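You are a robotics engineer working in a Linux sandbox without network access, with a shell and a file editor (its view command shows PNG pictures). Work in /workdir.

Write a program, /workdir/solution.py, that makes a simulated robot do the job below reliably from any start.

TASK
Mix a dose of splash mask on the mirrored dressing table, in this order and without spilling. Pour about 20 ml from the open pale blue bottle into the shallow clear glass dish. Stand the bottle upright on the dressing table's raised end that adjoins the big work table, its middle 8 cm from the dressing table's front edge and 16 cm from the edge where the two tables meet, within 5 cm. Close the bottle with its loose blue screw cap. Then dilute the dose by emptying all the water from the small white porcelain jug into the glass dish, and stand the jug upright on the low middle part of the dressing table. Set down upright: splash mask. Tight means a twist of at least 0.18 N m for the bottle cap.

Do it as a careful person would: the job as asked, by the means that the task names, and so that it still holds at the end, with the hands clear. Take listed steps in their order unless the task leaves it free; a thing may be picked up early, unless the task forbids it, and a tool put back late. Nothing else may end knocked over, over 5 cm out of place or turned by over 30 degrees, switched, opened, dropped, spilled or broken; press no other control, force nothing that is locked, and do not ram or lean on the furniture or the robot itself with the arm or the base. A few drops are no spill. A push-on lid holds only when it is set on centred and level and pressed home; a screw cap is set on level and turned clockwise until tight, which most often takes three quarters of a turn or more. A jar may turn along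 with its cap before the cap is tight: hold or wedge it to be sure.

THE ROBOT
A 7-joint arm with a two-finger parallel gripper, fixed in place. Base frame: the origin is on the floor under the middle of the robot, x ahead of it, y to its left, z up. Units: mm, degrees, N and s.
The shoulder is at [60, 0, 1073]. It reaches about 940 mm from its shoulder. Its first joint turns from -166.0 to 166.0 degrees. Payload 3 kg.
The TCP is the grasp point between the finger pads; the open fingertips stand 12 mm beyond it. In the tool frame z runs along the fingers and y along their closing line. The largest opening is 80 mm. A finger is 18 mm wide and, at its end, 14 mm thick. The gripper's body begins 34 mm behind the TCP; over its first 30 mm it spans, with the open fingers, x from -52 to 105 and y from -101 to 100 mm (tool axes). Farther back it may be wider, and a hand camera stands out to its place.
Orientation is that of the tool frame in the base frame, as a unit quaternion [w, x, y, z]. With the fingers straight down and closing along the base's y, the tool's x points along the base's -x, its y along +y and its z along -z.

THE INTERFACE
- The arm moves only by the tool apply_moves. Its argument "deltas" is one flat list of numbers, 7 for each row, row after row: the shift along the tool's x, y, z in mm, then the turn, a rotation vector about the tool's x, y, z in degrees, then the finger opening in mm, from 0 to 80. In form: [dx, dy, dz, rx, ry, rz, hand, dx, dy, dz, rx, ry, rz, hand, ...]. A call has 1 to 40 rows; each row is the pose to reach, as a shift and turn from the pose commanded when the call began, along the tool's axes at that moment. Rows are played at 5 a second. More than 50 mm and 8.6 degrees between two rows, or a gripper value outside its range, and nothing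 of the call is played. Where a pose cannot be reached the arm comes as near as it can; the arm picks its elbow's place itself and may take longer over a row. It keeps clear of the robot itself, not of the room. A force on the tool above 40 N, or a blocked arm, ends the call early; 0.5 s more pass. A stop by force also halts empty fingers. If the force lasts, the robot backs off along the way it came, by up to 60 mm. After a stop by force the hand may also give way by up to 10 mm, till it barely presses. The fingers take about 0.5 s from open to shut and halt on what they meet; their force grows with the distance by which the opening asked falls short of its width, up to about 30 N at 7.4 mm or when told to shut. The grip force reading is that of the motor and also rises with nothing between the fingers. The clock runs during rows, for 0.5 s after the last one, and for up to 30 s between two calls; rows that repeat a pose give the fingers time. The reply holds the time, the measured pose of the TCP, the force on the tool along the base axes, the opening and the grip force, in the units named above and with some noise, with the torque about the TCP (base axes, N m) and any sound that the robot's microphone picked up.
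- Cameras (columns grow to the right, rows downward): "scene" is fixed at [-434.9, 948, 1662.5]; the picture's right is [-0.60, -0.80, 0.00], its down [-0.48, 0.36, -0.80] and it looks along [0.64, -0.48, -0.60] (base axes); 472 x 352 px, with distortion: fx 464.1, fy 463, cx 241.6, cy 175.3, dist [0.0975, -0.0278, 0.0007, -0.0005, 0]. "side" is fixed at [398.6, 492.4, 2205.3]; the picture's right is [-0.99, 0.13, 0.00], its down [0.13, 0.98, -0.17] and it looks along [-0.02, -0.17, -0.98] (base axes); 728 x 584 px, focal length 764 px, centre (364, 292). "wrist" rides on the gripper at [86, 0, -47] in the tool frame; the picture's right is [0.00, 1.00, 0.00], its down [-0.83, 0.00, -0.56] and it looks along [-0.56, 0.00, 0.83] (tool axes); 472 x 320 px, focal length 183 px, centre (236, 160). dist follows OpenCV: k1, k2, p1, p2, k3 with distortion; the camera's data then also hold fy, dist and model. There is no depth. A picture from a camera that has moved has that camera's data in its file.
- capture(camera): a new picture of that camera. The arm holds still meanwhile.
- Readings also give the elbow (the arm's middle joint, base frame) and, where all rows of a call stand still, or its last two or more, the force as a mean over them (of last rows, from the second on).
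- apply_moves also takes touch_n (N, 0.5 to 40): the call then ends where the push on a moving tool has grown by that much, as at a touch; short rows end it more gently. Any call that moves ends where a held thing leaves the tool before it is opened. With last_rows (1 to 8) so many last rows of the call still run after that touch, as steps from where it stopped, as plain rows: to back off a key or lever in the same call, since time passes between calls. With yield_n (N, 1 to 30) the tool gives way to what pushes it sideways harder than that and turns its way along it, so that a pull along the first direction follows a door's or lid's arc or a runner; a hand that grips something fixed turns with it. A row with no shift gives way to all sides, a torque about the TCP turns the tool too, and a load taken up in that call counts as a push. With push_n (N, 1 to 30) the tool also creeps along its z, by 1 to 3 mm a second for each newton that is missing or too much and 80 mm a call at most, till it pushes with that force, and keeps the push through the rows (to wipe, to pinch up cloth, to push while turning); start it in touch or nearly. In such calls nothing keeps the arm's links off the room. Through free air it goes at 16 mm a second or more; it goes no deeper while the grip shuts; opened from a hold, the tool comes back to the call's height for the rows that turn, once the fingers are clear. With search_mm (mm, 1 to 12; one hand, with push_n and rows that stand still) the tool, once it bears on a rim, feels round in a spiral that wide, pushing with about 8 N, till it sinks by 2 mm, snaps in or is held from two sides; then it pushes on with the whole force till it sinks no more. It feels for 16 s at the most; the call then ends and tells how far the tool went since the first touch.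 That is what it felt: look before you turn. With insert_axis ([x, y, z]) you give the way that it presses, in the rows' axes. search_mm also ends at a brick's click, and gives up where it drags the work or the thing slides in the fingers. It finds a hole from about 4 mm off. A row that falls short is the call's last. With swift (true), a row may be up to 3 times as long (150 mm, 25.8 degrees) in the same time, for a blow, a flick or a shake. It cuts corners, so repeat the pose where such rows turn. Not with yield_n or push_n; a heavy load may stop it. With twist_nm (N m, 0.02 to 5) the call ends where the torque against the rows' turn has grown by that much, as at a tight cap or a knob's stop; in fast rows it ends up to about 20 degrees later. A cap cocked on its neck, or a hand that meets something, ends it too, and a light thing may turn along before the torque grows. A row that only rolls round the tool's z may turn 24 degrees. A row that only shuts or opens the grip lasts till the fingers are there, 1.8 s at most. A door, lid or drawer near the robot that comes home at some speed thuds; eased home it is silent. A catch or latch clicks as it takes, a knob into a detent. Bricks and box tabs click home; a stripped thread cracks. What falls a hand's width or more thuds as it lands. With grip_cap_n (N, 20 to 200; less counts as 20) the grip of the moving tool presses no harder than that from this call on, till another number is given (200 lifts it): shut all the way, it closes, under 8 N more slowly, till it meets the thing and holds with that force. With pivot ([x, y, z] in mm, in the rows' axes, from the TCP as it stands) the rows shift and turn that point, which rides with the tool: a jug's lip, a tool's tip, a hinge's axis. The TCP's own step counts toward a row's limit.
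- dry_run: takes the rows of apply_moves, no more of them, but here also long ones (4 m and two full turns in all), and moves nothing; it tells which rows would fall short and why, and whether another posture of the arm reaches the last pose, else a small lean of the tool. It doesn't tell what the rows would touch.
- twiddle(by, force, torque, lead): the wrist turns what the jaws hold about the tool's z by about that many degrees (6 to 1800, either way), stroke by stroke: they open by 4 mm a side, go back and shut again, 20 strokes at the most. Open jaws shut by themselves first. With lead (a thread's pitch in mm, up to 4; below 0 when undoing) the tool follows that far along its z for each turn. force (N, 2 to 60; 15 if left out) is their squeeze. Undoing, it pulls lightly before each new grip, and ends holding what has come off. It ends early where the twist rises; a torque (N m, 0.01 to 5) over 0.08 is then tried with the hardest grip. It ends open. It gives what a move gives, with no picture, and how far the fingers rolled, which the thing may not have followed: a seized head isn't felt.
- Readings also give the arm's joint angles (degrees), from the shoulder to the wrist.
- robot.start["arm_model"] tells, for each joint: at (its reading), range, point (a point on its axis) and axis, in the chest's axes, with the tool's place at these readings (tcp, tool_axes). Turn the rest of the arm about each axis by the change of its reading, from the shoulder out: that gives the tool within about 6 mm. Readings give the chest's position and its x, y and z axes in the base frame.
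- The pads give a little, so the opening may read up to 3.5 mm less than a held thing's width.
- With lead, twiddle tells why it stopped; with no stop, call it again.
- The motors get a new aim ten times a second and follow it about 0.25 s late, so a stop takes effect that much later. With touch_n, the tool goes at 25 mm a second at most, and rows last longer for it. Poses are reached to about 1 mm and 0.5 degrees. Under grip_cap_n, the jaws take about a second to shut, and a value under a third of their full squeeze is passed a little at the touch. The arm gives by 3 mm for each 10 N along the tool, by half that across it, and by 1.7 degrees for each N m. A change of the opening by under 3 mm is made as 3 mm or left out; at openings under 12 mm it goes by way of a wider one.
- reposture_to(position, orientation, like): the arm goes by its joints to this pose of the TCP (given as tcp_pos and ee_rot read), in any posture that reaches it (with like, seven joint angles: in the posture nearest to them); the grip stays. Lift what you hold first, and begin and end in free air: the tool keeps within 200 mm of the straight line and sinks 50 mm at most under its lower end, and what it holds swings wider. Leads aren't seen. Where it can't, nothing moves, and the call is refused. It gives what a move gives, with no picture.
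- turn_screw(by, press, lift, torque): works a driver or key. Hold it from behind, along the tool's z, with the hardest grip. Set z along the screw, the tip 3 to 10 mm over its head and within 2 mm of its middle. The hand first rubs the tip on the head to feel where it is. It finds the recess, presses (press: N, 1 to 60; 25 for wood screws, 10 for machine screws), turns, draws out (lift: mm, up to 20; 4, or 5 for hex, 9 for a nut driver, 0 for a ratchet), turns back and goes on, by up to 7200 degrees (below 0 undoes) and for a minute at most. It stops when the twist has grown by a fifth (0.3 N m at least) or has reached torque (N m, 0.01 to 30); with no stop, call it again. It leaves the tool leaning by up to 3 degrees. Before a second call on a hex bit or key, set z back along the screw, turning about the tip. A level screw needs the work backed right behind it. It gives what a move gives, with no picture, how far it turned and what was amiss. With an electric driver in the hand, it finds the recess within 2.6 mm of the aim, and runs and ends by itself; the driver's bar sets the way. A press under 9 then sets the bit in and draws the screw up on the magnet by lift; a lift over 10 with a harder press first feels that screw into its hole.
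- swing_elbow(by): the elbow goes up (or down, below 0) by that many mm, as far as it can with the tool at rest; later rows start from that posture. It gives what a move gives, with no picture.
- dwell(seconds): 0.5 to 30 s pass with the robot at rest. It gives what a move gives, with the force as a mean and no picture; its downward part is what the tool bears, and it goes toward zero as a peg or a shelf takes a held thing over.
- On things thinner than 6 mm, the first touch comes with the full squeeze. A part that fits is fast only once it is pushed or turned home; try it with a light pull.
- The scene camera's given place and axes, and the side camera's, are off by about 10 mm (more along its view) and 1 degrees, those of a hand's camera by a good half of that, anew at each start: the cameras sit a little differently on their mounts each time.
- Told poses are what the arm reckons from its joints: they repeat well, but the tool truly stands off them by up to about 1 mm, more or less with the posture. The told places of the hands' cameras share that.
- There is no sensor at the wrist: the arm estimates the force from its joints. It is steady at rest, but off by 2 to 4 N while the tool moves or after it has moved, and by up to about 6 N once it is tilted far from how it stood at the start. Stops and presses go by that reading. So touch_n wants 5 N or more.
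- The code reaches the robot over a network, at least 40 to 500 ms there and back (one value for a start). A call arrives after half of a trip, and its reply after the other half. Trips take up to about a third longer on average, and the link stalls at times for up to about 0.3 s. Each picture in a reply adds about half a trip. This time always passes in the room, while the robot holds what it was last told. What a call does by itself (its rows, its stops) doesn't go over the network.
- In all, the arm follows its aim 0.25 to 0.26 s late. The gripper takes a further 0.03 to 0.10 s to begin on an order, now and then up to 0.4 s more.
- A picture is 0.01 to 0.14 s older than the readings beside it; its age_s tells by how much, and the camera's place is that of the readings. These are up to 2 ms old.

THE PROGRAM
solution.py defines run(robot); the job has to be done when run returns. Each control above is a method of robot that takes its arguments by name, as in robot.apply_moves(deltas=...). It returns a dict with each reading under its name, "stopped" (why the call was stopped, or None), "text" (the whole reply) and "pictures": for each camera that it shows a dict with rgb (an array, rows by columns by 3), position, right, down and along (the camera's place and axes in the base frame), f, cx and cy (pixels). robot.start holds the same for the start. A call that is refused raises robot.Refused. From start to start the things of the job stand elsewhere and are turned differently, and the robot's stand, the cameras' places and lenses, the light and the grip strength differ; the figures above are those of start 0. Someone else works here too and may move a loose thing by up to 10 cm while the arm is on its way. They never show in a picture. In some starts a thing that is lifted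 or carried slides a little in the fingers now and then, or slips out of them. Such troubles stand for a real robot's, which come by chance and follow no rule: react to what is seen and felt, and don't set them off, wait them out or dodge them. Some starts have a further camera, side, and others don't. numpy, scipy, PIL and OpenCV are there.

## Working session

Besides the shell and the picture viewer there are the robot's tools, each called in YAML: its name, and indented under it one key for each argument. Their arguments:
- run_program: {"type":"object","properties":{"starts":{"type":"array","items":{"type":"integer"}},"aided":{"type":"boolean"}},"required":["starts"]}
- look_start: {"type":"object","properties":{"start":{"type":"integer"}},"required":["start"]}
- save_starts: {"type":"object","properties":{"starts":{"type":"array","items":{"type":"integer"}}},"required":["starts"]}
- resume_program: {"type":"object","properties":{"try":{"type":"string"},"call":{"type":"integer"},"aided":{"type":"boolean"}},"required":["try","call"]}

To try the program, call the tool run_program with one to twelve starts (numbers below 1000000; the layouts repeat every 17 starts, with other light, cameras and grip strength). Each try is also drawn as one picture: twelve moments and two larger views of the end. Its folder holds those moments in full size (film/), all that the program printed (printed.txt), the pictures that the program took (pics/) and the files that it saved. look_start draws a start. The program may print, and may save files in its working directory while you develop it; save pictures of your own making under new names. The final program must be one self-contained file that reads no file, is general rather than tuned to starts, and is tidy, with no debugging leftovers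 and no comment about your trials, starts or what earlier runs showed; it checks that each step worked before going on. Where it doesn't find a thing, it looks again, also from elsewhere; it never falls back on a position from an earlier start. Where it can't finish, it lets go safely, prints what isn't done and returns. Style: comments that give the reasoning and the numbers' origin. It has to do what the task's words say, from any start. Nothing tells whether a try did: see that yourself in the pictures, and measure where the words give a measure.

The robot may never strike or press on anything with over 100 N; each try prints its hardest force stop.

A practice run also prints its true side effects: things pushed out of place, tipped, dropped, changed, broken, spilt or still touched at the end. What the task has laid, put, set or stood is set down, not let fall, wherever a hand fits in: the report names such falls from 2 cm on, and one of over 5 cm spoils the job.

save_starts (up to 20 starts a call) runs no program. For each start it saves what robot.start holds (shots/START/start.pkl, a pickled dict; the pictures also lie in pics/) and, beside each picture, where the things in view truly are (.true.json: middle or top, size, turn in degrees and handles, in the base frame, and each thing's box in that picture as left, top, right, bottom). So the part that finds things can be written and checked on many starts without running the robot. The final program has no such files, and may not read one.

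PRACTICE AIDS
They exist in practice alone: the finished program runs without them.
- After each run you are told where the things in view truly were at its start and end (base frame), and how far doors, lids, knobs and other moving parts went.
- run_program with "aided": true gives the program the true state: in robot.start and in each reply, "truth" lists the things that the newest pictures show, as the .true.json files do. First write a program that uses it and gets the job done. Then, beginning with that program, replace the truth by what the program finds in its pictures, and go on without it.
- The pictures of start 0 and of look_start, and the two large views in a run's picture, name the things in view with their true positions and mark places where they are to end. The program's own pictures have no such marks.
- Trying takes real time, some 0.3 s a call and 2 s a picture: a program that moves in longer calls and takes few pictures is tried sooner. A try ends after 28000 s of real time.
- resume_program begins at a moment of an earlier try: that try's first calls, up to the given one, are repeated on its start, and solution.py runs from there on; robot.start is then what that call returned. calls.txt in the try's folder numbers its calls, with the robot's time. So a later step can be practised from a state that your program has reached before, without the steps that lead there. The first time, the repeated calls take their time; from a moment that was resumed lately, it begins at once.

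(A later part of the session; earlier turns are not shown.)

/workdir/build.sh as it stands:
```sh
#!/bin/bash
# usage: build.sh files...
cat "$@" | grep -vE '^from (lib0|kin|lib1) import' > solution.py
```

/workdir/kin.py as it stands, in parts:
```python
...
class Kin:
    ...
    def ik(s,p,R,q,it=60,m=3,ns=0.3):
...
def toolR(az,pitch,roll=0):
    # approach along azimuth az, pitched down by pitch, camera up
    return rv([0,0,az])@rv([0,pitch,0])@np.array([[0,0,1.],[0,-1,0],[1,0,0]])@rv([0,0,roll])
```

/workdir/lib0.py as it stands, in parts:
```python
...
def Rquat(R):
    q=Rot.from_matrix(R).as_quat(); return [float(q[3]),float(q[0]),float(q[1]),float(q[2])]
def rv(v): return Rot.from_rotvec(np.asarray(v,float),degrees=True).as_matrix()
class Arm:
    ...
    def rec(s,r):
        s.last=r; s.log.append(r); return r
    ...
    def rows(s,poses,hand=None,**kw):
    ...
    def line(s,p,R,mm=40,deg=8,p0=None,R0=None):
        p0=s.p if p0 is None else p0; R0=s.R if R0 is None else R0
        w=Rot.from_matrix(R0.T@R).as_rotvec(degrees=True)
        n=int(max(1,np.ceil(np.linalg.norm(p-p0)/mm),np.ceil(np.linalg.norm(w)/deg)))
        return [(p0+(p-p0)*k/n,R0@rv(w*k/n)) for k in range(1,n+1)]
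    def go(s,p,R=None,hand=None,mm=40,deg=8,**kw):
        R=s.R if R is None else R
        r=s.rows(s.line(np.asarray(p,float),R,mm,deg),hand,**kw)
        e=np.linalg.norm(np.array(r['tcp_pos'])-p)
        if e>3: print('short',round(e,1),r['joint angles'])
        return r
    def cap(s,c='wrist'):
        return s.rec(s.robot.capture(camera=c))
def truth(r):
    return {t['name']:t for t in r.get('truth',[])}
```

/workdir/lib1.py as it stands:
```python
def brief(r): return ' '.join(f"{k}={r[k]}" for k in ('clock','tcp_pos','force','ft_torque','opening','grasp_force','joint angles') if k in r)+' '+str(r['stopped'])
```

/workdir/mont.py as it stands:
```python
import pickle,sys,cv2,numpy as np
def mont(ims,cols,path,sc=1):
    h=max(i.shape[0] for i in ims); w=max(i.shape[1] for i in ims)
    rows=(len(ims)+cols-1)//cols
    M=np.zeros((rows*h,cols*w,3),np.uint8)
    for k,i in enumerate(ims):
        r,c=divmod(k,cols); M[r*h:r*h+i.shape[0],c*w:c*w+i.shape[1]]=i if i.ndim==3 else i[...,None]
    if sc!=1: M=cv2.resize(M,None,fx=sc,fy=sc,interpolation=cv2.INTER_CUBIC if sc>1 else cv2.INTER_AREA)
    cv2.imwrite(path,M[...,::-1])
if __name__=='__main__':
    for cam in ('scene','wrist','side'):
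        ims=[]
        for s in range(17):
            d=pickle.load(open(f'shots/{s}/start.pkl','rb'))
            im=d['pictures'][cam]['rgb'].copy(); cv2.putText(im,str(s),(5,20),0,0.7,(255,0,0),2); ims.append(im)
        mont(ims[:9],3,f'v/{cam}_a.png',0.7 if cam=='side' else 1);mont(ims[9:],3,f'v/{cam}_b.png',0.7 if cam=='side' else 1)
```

View /workdir/start0/pics/000_side.png

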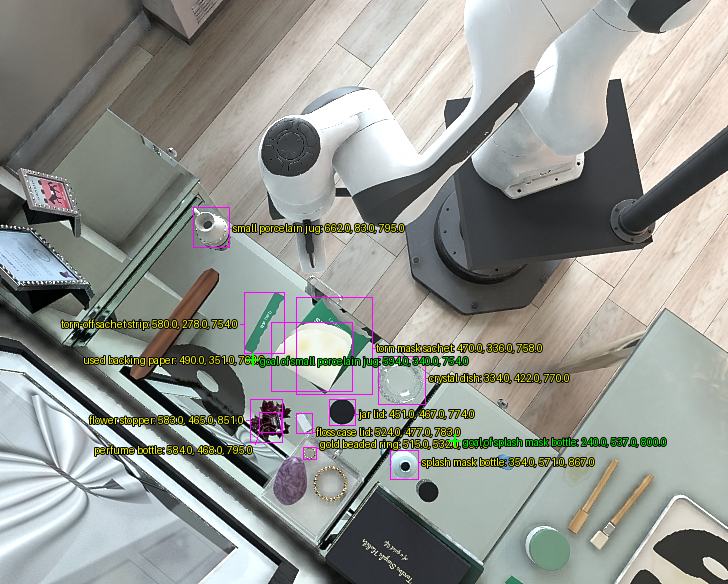

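View /workdir/runs/005_start4/film.png

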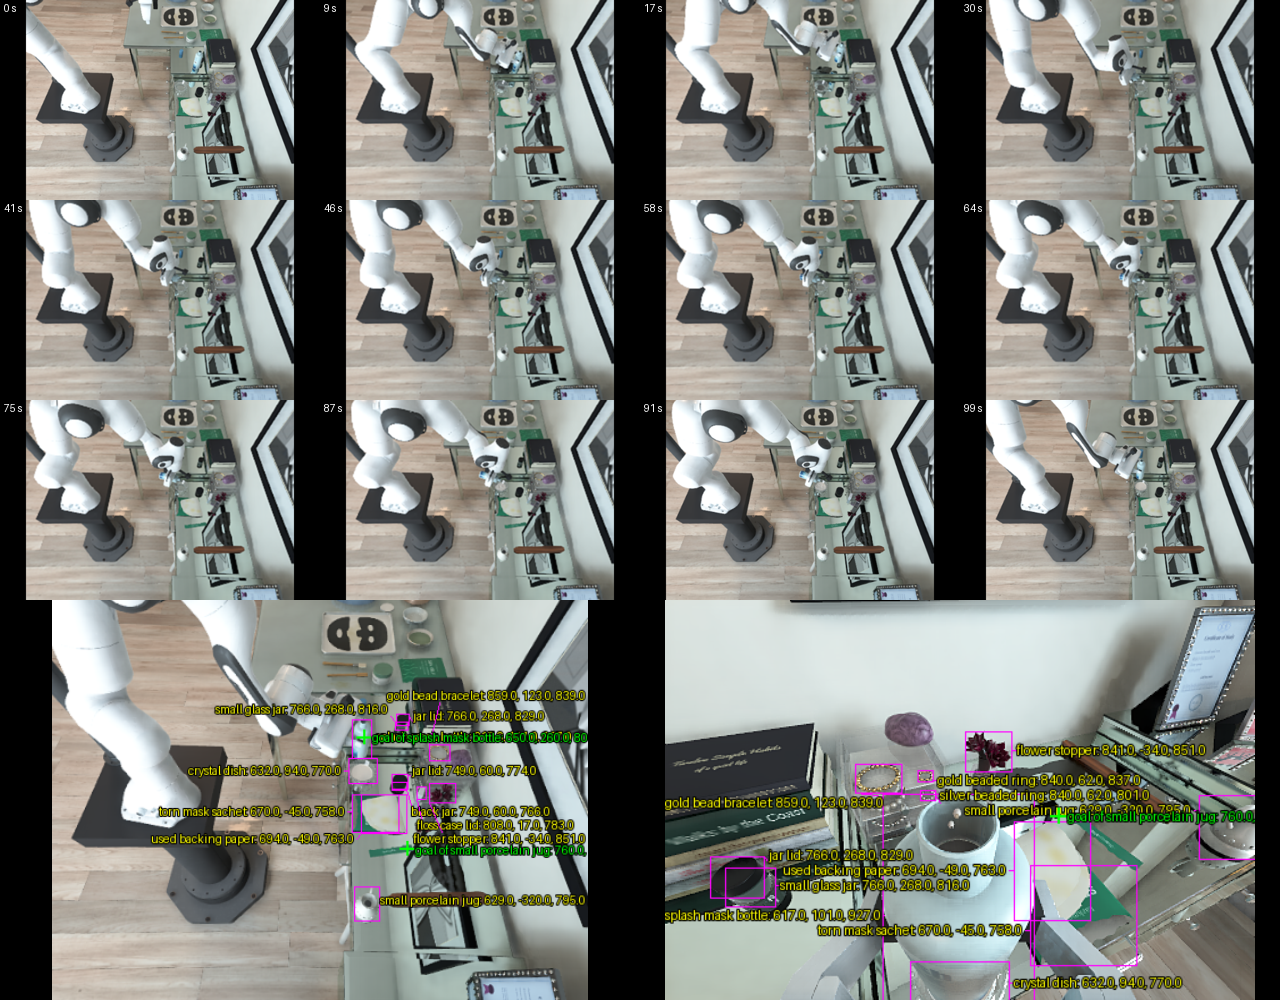

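```bash
cd /workdir && cat > e10.py <<'EOF'
def run(robot):
    a=Arm(robot); T=truth(robot.start); K=Kin(robot.start)
    def down(az): return rv([0,0,az])@np.diag([-1.,1,-1])
    def b2(r): return f"{r['clock']} {r['tcp_pos']} F{r['force']} o{r['opening']} q{np.round(r['joint angles']).astype(int).tolist()} {str(r['stopped'])[:60]}"
    def st(tag):
        r=a.cap(); t=truth(r).get('small porcelain jug'); print(tag,t and (t['centre'],t['yaw'],t['tilt']))
    def posture(p,R,seed):
        q,e=K.ik(p,R,seed); a.rec(robot.reposture_to(position=list(p),orientation=Rquat(R),like=list(q))); a.p,a.R=np.array(p,float),R
    j=T['small porcelain jug']; y=j['yaw']; c=np.array(j['centre'][:2])+5.5*np.array([np.cos(np.radians(y)),np.sin(np.radians(y))]); h=y+180
    S=np.array([640,-250.]); al=-70; want=al+180
    # top grasp, camera on the handle's side
    g=h+180
    posture([*c,1000],down(g),[-20,20,0,110,0,50,-80]); st('above')
    a.go([*c,880]); st('near')
    a.go([*c,830],mm=20); print(b2(a.rows([(a.p,a.R)],hand=0))); st('held')
    a.go([*c,840],mm=5); a.go([*S,840],down(g+want-h),mm=10,deg=4); st('moved')
    print(b2(a.go([*S,830],mm=3))); a.rows([(a.p,a.R)],hand=70); a.go([*S,1000]); st('left')
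    R=toolR(al,12); f=rv([0,0,al])@[1,0,0]; side=rv([0,0,al])@[0,1,0]
    G=np.array([*S,754+57.])-f*8
    posture(G-f*70+[0,0,130],R,[30,30,0,120,-100,70,-20]); st('side above')
    print(b2(a.go(G-f*70+[0,0,15],hand=60))); st('side')
    print(b2(a.go(G,mm=15))); st('around')
    print(b2(a.rows([(a.p,a.R)],hand=0))); st('grip'); a.cap('scene')
    print(b2(a.go(G+[0,0,55],mm=10))); st('lifted')
    d=np.array(T['crystal dish']['centre'])
    lip=R.T@(f*27+[0,0,25])
    def pose(t):
        Q=rv(side*t)@R; s,c=np.sin(np.radians(t)),np.cos(np.radians(t))
        z=785+10+max(82*c+3*s,57*c+10*s,5)
        z=max(z,np.interp(t,[100,150],[800,822]))
        return np.array([d[0],d[1],z])-f*np.interp(t,[90,140],[14,4])-Q@lip,Q
    p,_=pose(0); print(b2(a.go([p[0],p[1],a.p[2]],mm=15))); st('over')
    for t in (20,40,50):
        a.go(*pose(t),deg=3,mm=15)
    st(50)
    for t in range(55,151,5):
        r=a.go(*pose(t),deg=1); a.cap()
        if t%20==0 or r['stopped']: print(t,b2(r)); st(t)
        if t in (90,150): a.cap('scene')
    a.rec(robot.dwell(seconds=2)); st('end')
    for t in range(140,-1,-20): a.go(*pose(t),deg=5,mm=20)
    st('up')
    a.go([G[0],G[1],a.p[2]],mm=20); print(b2(a.go(G+[0,0,5],mm=15))); print(b2(a.go(G-[0,0,3],touch_n=6))); st('down')
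    a.rows([(a.p,a.R)],hand=60); a.go(G-f*70+[0,0,15],mm=20); a.go(a.p+[0,0,100]); st('clear')
    pickle.dump(a.log,open('log.pkl','wb'))
EOF
./build.sh lib0.py kin.py lib1.py e10.py
```

```text
(no output)
```

run_program:
  starts: [4]
  aided: true

```text
start 4: the program ran to its end; ended at 106 s after 97 calls; force stops 0; side effects: none; picture: runs/016_start4/film.png
truly, at the start (base frame, mm): splash mask bottle middle [735.0, 230.0, 867.0], turned -150.0 degrees; crystal dish middle [632.0, 94.0, 770.0], turned -158.0 degrees; dressing table book end top [650.0, 300.0, 800.0], turned 180.0 degrees; small porcelain jug middle [629.0, -320.0, 795.0], turned -108.0 degrees; dressing table top top [760.0, -130.0, 754.0], turned 180.0 degrees; bottle cap middle [640.0, 350.0, 815.0], turned 180.0 degrees; bamboo stirrer middle [591.0, 510.0, 803.0], turned 3.0 degrees; mask brush middle [580.0, 565.0, 804.0], turned -4.0 degrees; jar lid middle [715.0, 490.0, 839.0], turned -90.0 degrees; clay mask jar middle [715.0, 490.0, 821.0], turned -90.0 degrees; jar lid middle [766.0, 268.0, 829.0], turned -90.0 degrees; small glass jar middle [766.0, 268.0, 816.0], turned -90.0 degrees
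truly, at the end (base frame, mm): splash mask bottle middle [735.0, 230.0, 867.0], turned -150.0 degrees; crystal dish middle [632.0, 94.0, 770.0], turned -158.0 degrees; dressing table book end top [650.0, 300.0, 800.0], turned 180.0 degrees; small porcelain jug middle [633.0, -231.0, 795.0], turned -70.0 degrees; dressing table top top [760.0, -130.0, 754.0], turned 180.0 degrees; torn-off sachet strip middle [707.0, -164.0, 754.0], its own corners [[754.0, -144.0, 754.0], [649.0, -162.0, 754.0], [647.0, -185.0, 754.0], [770.0, -163.0, 754.0]], 100% lying open; torn mask sachet middle [670.0, -45.0, 758.0], its own corners [[740.0, -110.0, 757.0], [744.0, 15.0, 757.0], [603.0, 19.0, 760.0], [597.0, -105.0, 759.0]], 100% lying open; used backing paper middle [694.0, -49.0, 763.0], its own corners [[631.0, -7.0, 764.0], [645.0, -5.0, 764.0], [683.0, -101.0, 765.0], [668.0, -103.0, 761.0]], 58% lying open; flower stopper middle [841.0, -34.0, 851.0], turned -128.0 degrees; wooden incense holder middle [812.0, -297.0, 763.0], turned -177.0 degrees; dressing table wide drawer middle [719.0, -127.0, 662.0], slid to 0.0 (shut 0.0, open 257.0); lower mask half middle [861.0, -179.0, 755.0], its own corners [[825.0, -121.0, 755.0], [814.0, -228.0, 755.0], [889.0, -289.0, 755.0], [912.0, -77.0, 755.0]], 100% lying open; perfume bottle middle [844.0, -33.0, 795.0], turned -128.0 degrees; floss case lid middle [808.0, 17.0, 783.0], turned to -0.0 degrees (shut 0.0, open 115.0); jar lid middle [749.0, 60.0, 774.0], turned -90.0 degrees; black jar middle [749.0, 60.0, 766.0], turned -90.0 degrees
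truly, parts that move: dressing table top right drawer slides from 0 (shut) to 273 (open) mm: 0 at the start, 0 to 0 on the way, 0 at the end; dressing table wide drawer slides from 0 (shut) to 257 (open) mm: 0 at the start, 0 to 0 on the way, 0 at the end; floss case lid turns from 0 (shut) to 115 (open) degrees: -0 at the start, -0 to -0 on the way, -0 at the end; dressing table top left drawer slides from 0 (shut) to 273 (open) mm: 0 at the start, 0 to 0 on the way, 0 at the end; jewelry box top drawer slides from 0 (shut) to 95 (open) mm: 0 at the start, 0 to 0 on the way, 0 at the end

side ([637.0, -245.0, 795.0], -70.0, 0)
22.0 [637.5, -243.0, 810.5] F[0.7, -0.3, 0.6] o59.4 q[8, 43, -18, 116, -106, 59, -18] None
around ([637.0, -245.0, 795.0], -70.0, 0)
23.5 [637.5, -242.8, 811.9] F[2.0, 0.0, 3.1] o27.5 q[8, 43, -18, 116, -106, 59, -18] None
grip ([639.0, -245.0, 795.0], -70.0, 0)
25.9 [636.8, -242.5, 866.2] F[1.2, -0.4, -1.8] o27.5 q[9, 35, -19, 120, -106, 58, -22] None
lifted ([638.0, -244.0, 849.0], -70.0, 0)
32.0 [617.6, 132.2, 866.2] F[2.2, -0.8, -0.6] o27.5 q[33, 39, 0, 109, -73, 87, -31] None
over ([618.0, 131.0, 848.0], -70.0, 0)
50 ([611.0, 152.0, 842.0], -70.0, 50)
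short 3.3 [7.7, 24.7, 11.0, 120.1, -43.2, 43.5, -58.3]
short 5.6 [4.4, 24.6, 12.7, 120.8, -38.4, 40.7, -63.0]
60 41.7 [616.3, 135.7, 852.7] F[0.9, -11.9, 7.2] o27.5 q[4, 25, 13, 121, -38, 41, -63] None
60 ([612.0, 148.0, 841.0], -70.0, 57)
short 7.8 [0.7, 24.7, 14.8, 121.6, -33.2, 37.8, -68.2]
short 10.3 [-3.2, 25.2, 17.4, 121.8, -27.7, 36.2, -74.1]
short 11.9 [-7.2, 26.0, 20.2, 121.8, -22.4, 35.1, -79.8]
short 12.0 [-11.8, 27.1, 23.7, 121.6, -16.7, 34.8, -85.9]
80 50.1 [619.8, 124.2, 842.3] F[2.5, -21.9, 11.2] o27.9 q[-12, 27, 24, 122, -17, 35, -86] None
80 ([615.0, 139.0, 835.0], -72.0, 72)
short 12.0 [-16.0, 28.4, 27.0, 121.2, -11.8, 35.0, -91.3]
short 12.1 [-20.6, 30.3, 30.6, 120.5, -7.0, 35.6, -97.1]
short 10.9 [-25.0, 32.5, 33.9, 119.5, -2.7, 36.8, -102.3]
short 6.4 [-28.7, 34.6, 36.9, 118.1, 1.0, 39.3, -106.6]
100 59.2 [622.1, 118.0, 833.0] F[-0.4, -12.3, 3.8] o27.9 q[-29, 35, 37, 118, 1, 39, -107] None
100 ([616.0, 135.0, 831.0], 128.0, 92)
120 67.2 [626.5, 109.4, 844.5] F[0.6, 0.9, 0.1] o27.9 q[-42, 44, 46, 112, 11, 52, -118] None
120 ([621.0, 126.0, 849.0], 112.0, 112)
140 75.7 [632.1, 92.9, 854.3] F[0.8, 0.5, -1.2] o27.9 q[-48, 55, 49, 102, 17, 66, -125] None
140 ([627.0, 107.0, 864.0], 111.0, 132)
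end ([630.0, 99.0, 870.0], 111.0, 142)
short 7.4 [-13.2, 27.4, 25.8, 121.7, -16.4, 34.3, -86.2]
up ([617.0, 135.0, 838.0], -70.0, 13)
101.0 [637.1, -243.2, 816.0] F[1.2, -0.2, -1.0] o27.3 q[9, 42, -19, 117, -106, 58, -18] None
STOP stopped in row 1: the force on the tool changed by as much as was asked; the commanded pose now lies on the row's line, as far along as the tool got
short 7.2 [8.8, 42.3, -19.3, 116.5, -106.3, 57.7, -18.1]
102.1 [637.3, -243.1, 815.2] F[1.2, 0.1, 0.8] o27.3 q[9, 42, -19, 116, -106, 58, -18] stopped in row 1: the force on the tool changed by as much a
down ([636.0, -240.0, 801.0], -70.0, 13)
clear ([633.0, -231.0, 795.0], -70.0, 0)
```

```bash
cd /workdir && head -20 runs/016_start4/printed.txt && python -c "
import pickle
from mont import mont
import cv2
log=pickle.load(open('runs/016_start4/log.pkl','rb'))
ims=[r['pictures']['wrist']['rgb'].copy() for r in log if 'wrist' in r.get('pictures',{})]
print(len(ims))
for i,m in enumerate(ims): cv2.putText(m,str(i),(5,20),0,0.7,(255,0,0),2)
mont([ims[i] for i in (0,1,2,4,5,6,7,8,9,10,11,13)],3,'v/a.png')
mont([ims[i] for i in (15,17,19,20,22,24,26,28,30,32,35,36)],3,'v/b.png')
"
```

```text
above ([629.0, -320.0, 795.0], -108.0, 0)
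near ([629.0, -320.0, 795.0], -108.0, 0)
6.5 [627.3, -325.1, 830.2] F[0.7, 0.0, 1.8] o36.5 q[-6, 40, -26, 102, 24, 43, 63] None
held ([629.0, -320.0, 795.0], -108.0, 0)
moved ([638.0, -245.0, 805.0], -70.0, 0)
12.2 [639.6, -249.9, 830.3] F[0.5, 1.0, 0.8] o36.5 q[-6, 35, -18, 108, 17, 39, 36] None
left ([637.0, -245.0, 795.0], -70.0, 0)
side above ([637.0, -245.0, 795.0], -70.0, 0)
20.1 [614.0, -177.1, 825.2] F[1.7, -0.1, -0.5] o59.4 q[13, 37, -15, 123, -101, 64, -18] None
side ([637.0, -245.0, 795.0], -70.0, 0)
22.0 [637.5, -243.0, 810.5] F[0.7, -0.3, 0.6] o59.4 q[8, 43, -18, 116, -106, 59, -18] None
around ([637.0, -245.0, 795.0], -70.0, 0)
23.5 [637.5, -242.8, 811.9] F[2.0, 0.0, 3.1] o27.5 q[8, 43, -18, 116, -106, 59, -18] None
grip ([639.0, -245.0, 795.0], -70.0, 0)
25.9 [636.8, -242.5, 866.2] F[1.2, -0.4, -1.8] o27.5 q[9, 35, -19, 120, -106, 58, -22] None
lifted ([638.0, -244.0, 849.0], -70.0, 0)
32.0 [617.6, 132.2, 866.2] F[2.2, -0.8, -0.6] o27.5 q[33, 39, 0, 109, -73, 87, -31] None
over ([618.0, 131.0, 848.0], -70.0, 0)
50 ([611.0, 152.0, 842.0], -70.0, 50)
short 3.3 [7.7, 24.7, 11.0, 120.1, -43.2, 43.5, -58.3]
41
```

View /workdir/v/a.png

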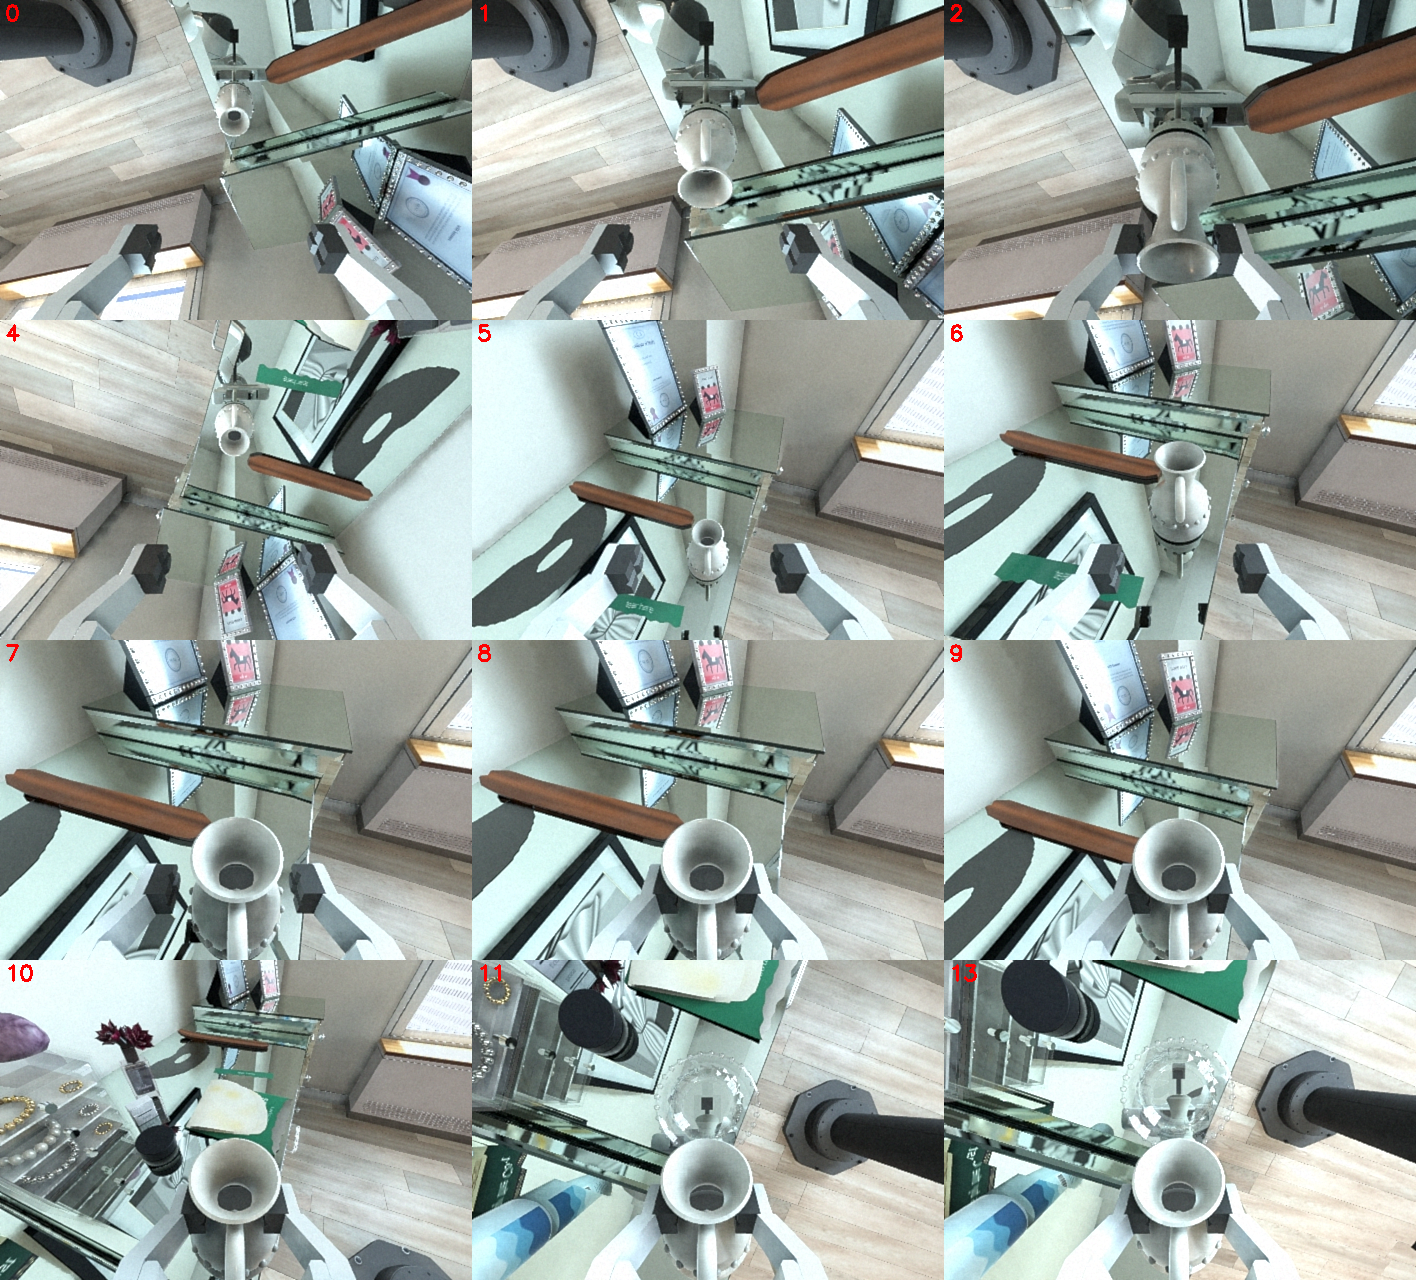

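View /workdir/v/b.png

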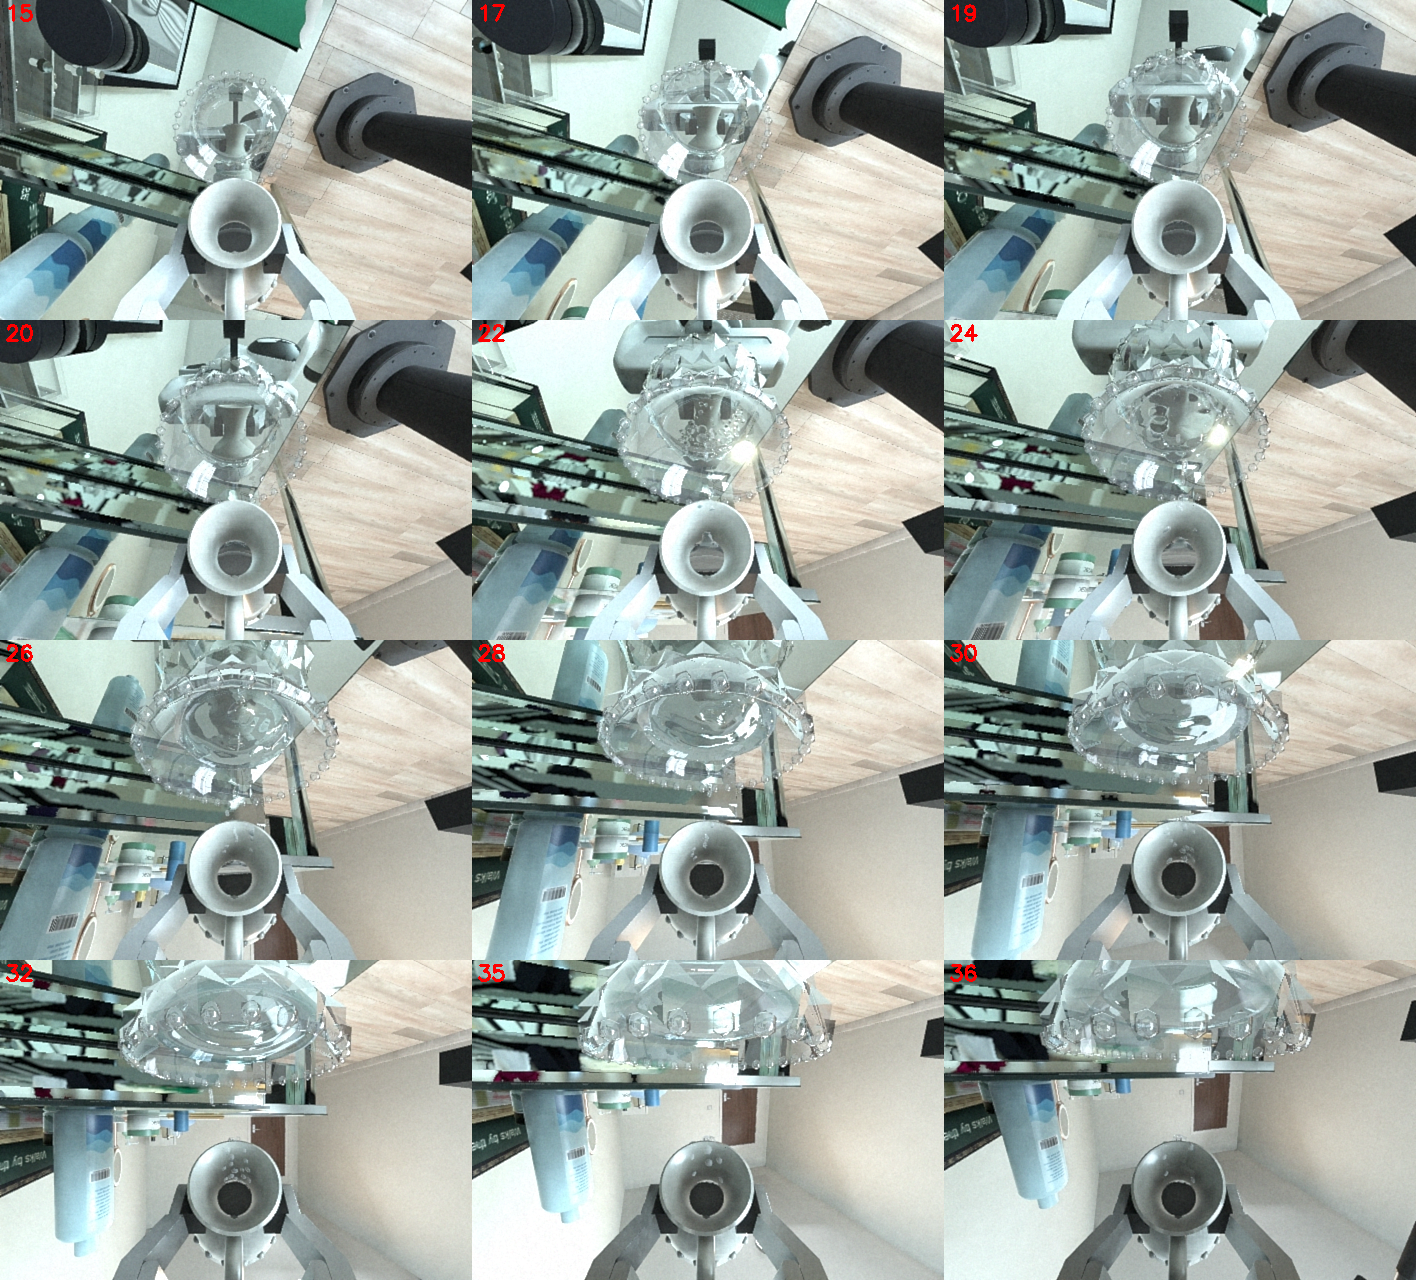

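```bash
cd /workdir && python -c "
import pickle
from mont import mont
import cv2
log=pickle.load(open('runs/005_start4/log.pkl','rb'))
ims=[r['pictures']['wrist']['rgb'].copy() for r in log if 'wrist' in r.get('pictures',{})]
print(len(ims))
for i,m in enumerate(ims): cv2.putText(m,str(i),(130,20),0,0.7,(255,0,0),2)
mont([ims[i][:260,120:352] for i in (4,16,26,28,30,32,33,34,35,36,38,39)],4,'v/a.png',1.6)
"
```

```text
40
```

View /workdir/v/a.png

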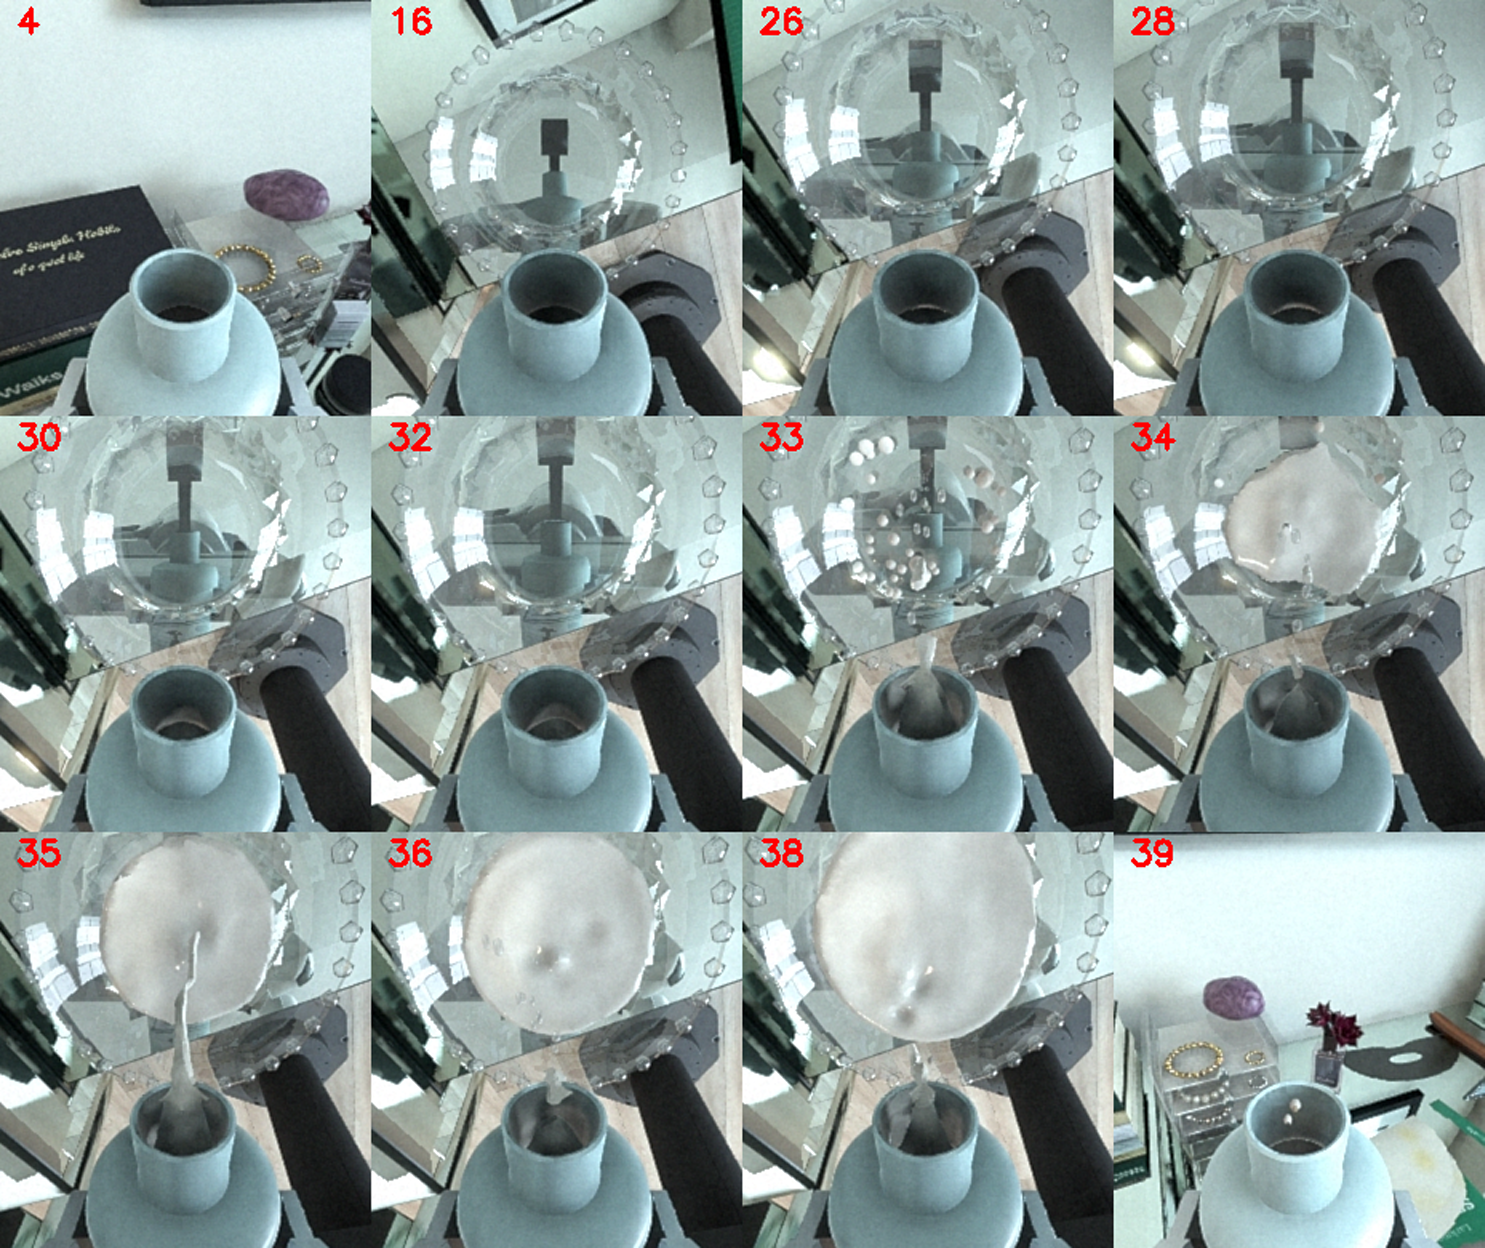

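```bash
cd /workdir && cat > e11.py <<'EOF'
def run(robot):
    a=Arm(robot); out=[]; T={}
    def down(az): return rv([0,0,az])@np.diag([-1.,1,-1])
    def shot(tag):
        r=a.cap(); t=truth(r); T.update(t); out.append((tag,r['pictures']['wrist'],t))
    T.update(truth(robot.start))
    for az in (80,40,0,-40):
        a.go(rv([0,0,az])@[430,0,1200],down(az),mm=48,deg=8.4); shot('arc')
    top=T['dressing table top']; o=np.array(top['top']); o[2]=0; TR=rv([0,0,top['yaw']]); az0=(top['yaw']+360)%360-180
    def W(x,y,z): return o+TR@np.array([x,y,z])
    def L(p): return (TR.T@(np.array(p)-o)).round()
    for y,t in ((260,-20),(100,20),(-80,-20),(-240,20),(-400,-20),(-500,20)):
        a.go(W(140,y,1050),down(az0+t),mm=48,deg=8.4); shot('row')
    rng=np.random.default_rng(1)
    for n,tag,z in (('bottle cap','cap',925),('splash mask bottle','bottle',1012),('crystal dish','dish',925),('small porcelain jug','jug',925)):
        c=np.array(T[n]['centre']); c0=c.copy(); c[:2]+=rng.normal(0,2,2)
        a.go([a.p[0],a.p[1],1015],mm=48); a.go([c[0],c[1],1015],mm=48)
        ys=(-45,45,135) if tag in('cap','dish') else (135,45,-45)
        for k,y in enumerate(ys):
            if k==0: a.go([c[0],c[1],z],down(az0+y),mm=48,deg=8.4)
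            else: a.rows(a.line(a.p,down(az0+y),deg=23))
            shot(tag)
        if np.abs(c0-T[n]['centre']).max()>2: print('MOVED',n,L(c0),L(T[n]['centre']))
    pickle.dump((out,T,{k:v for k,v in robot.start.items()}),open('data.pkl','wb'))
EOF
./build.sh lib0.py kin.py lib1.py e11.py
```

```text
(no output)
```

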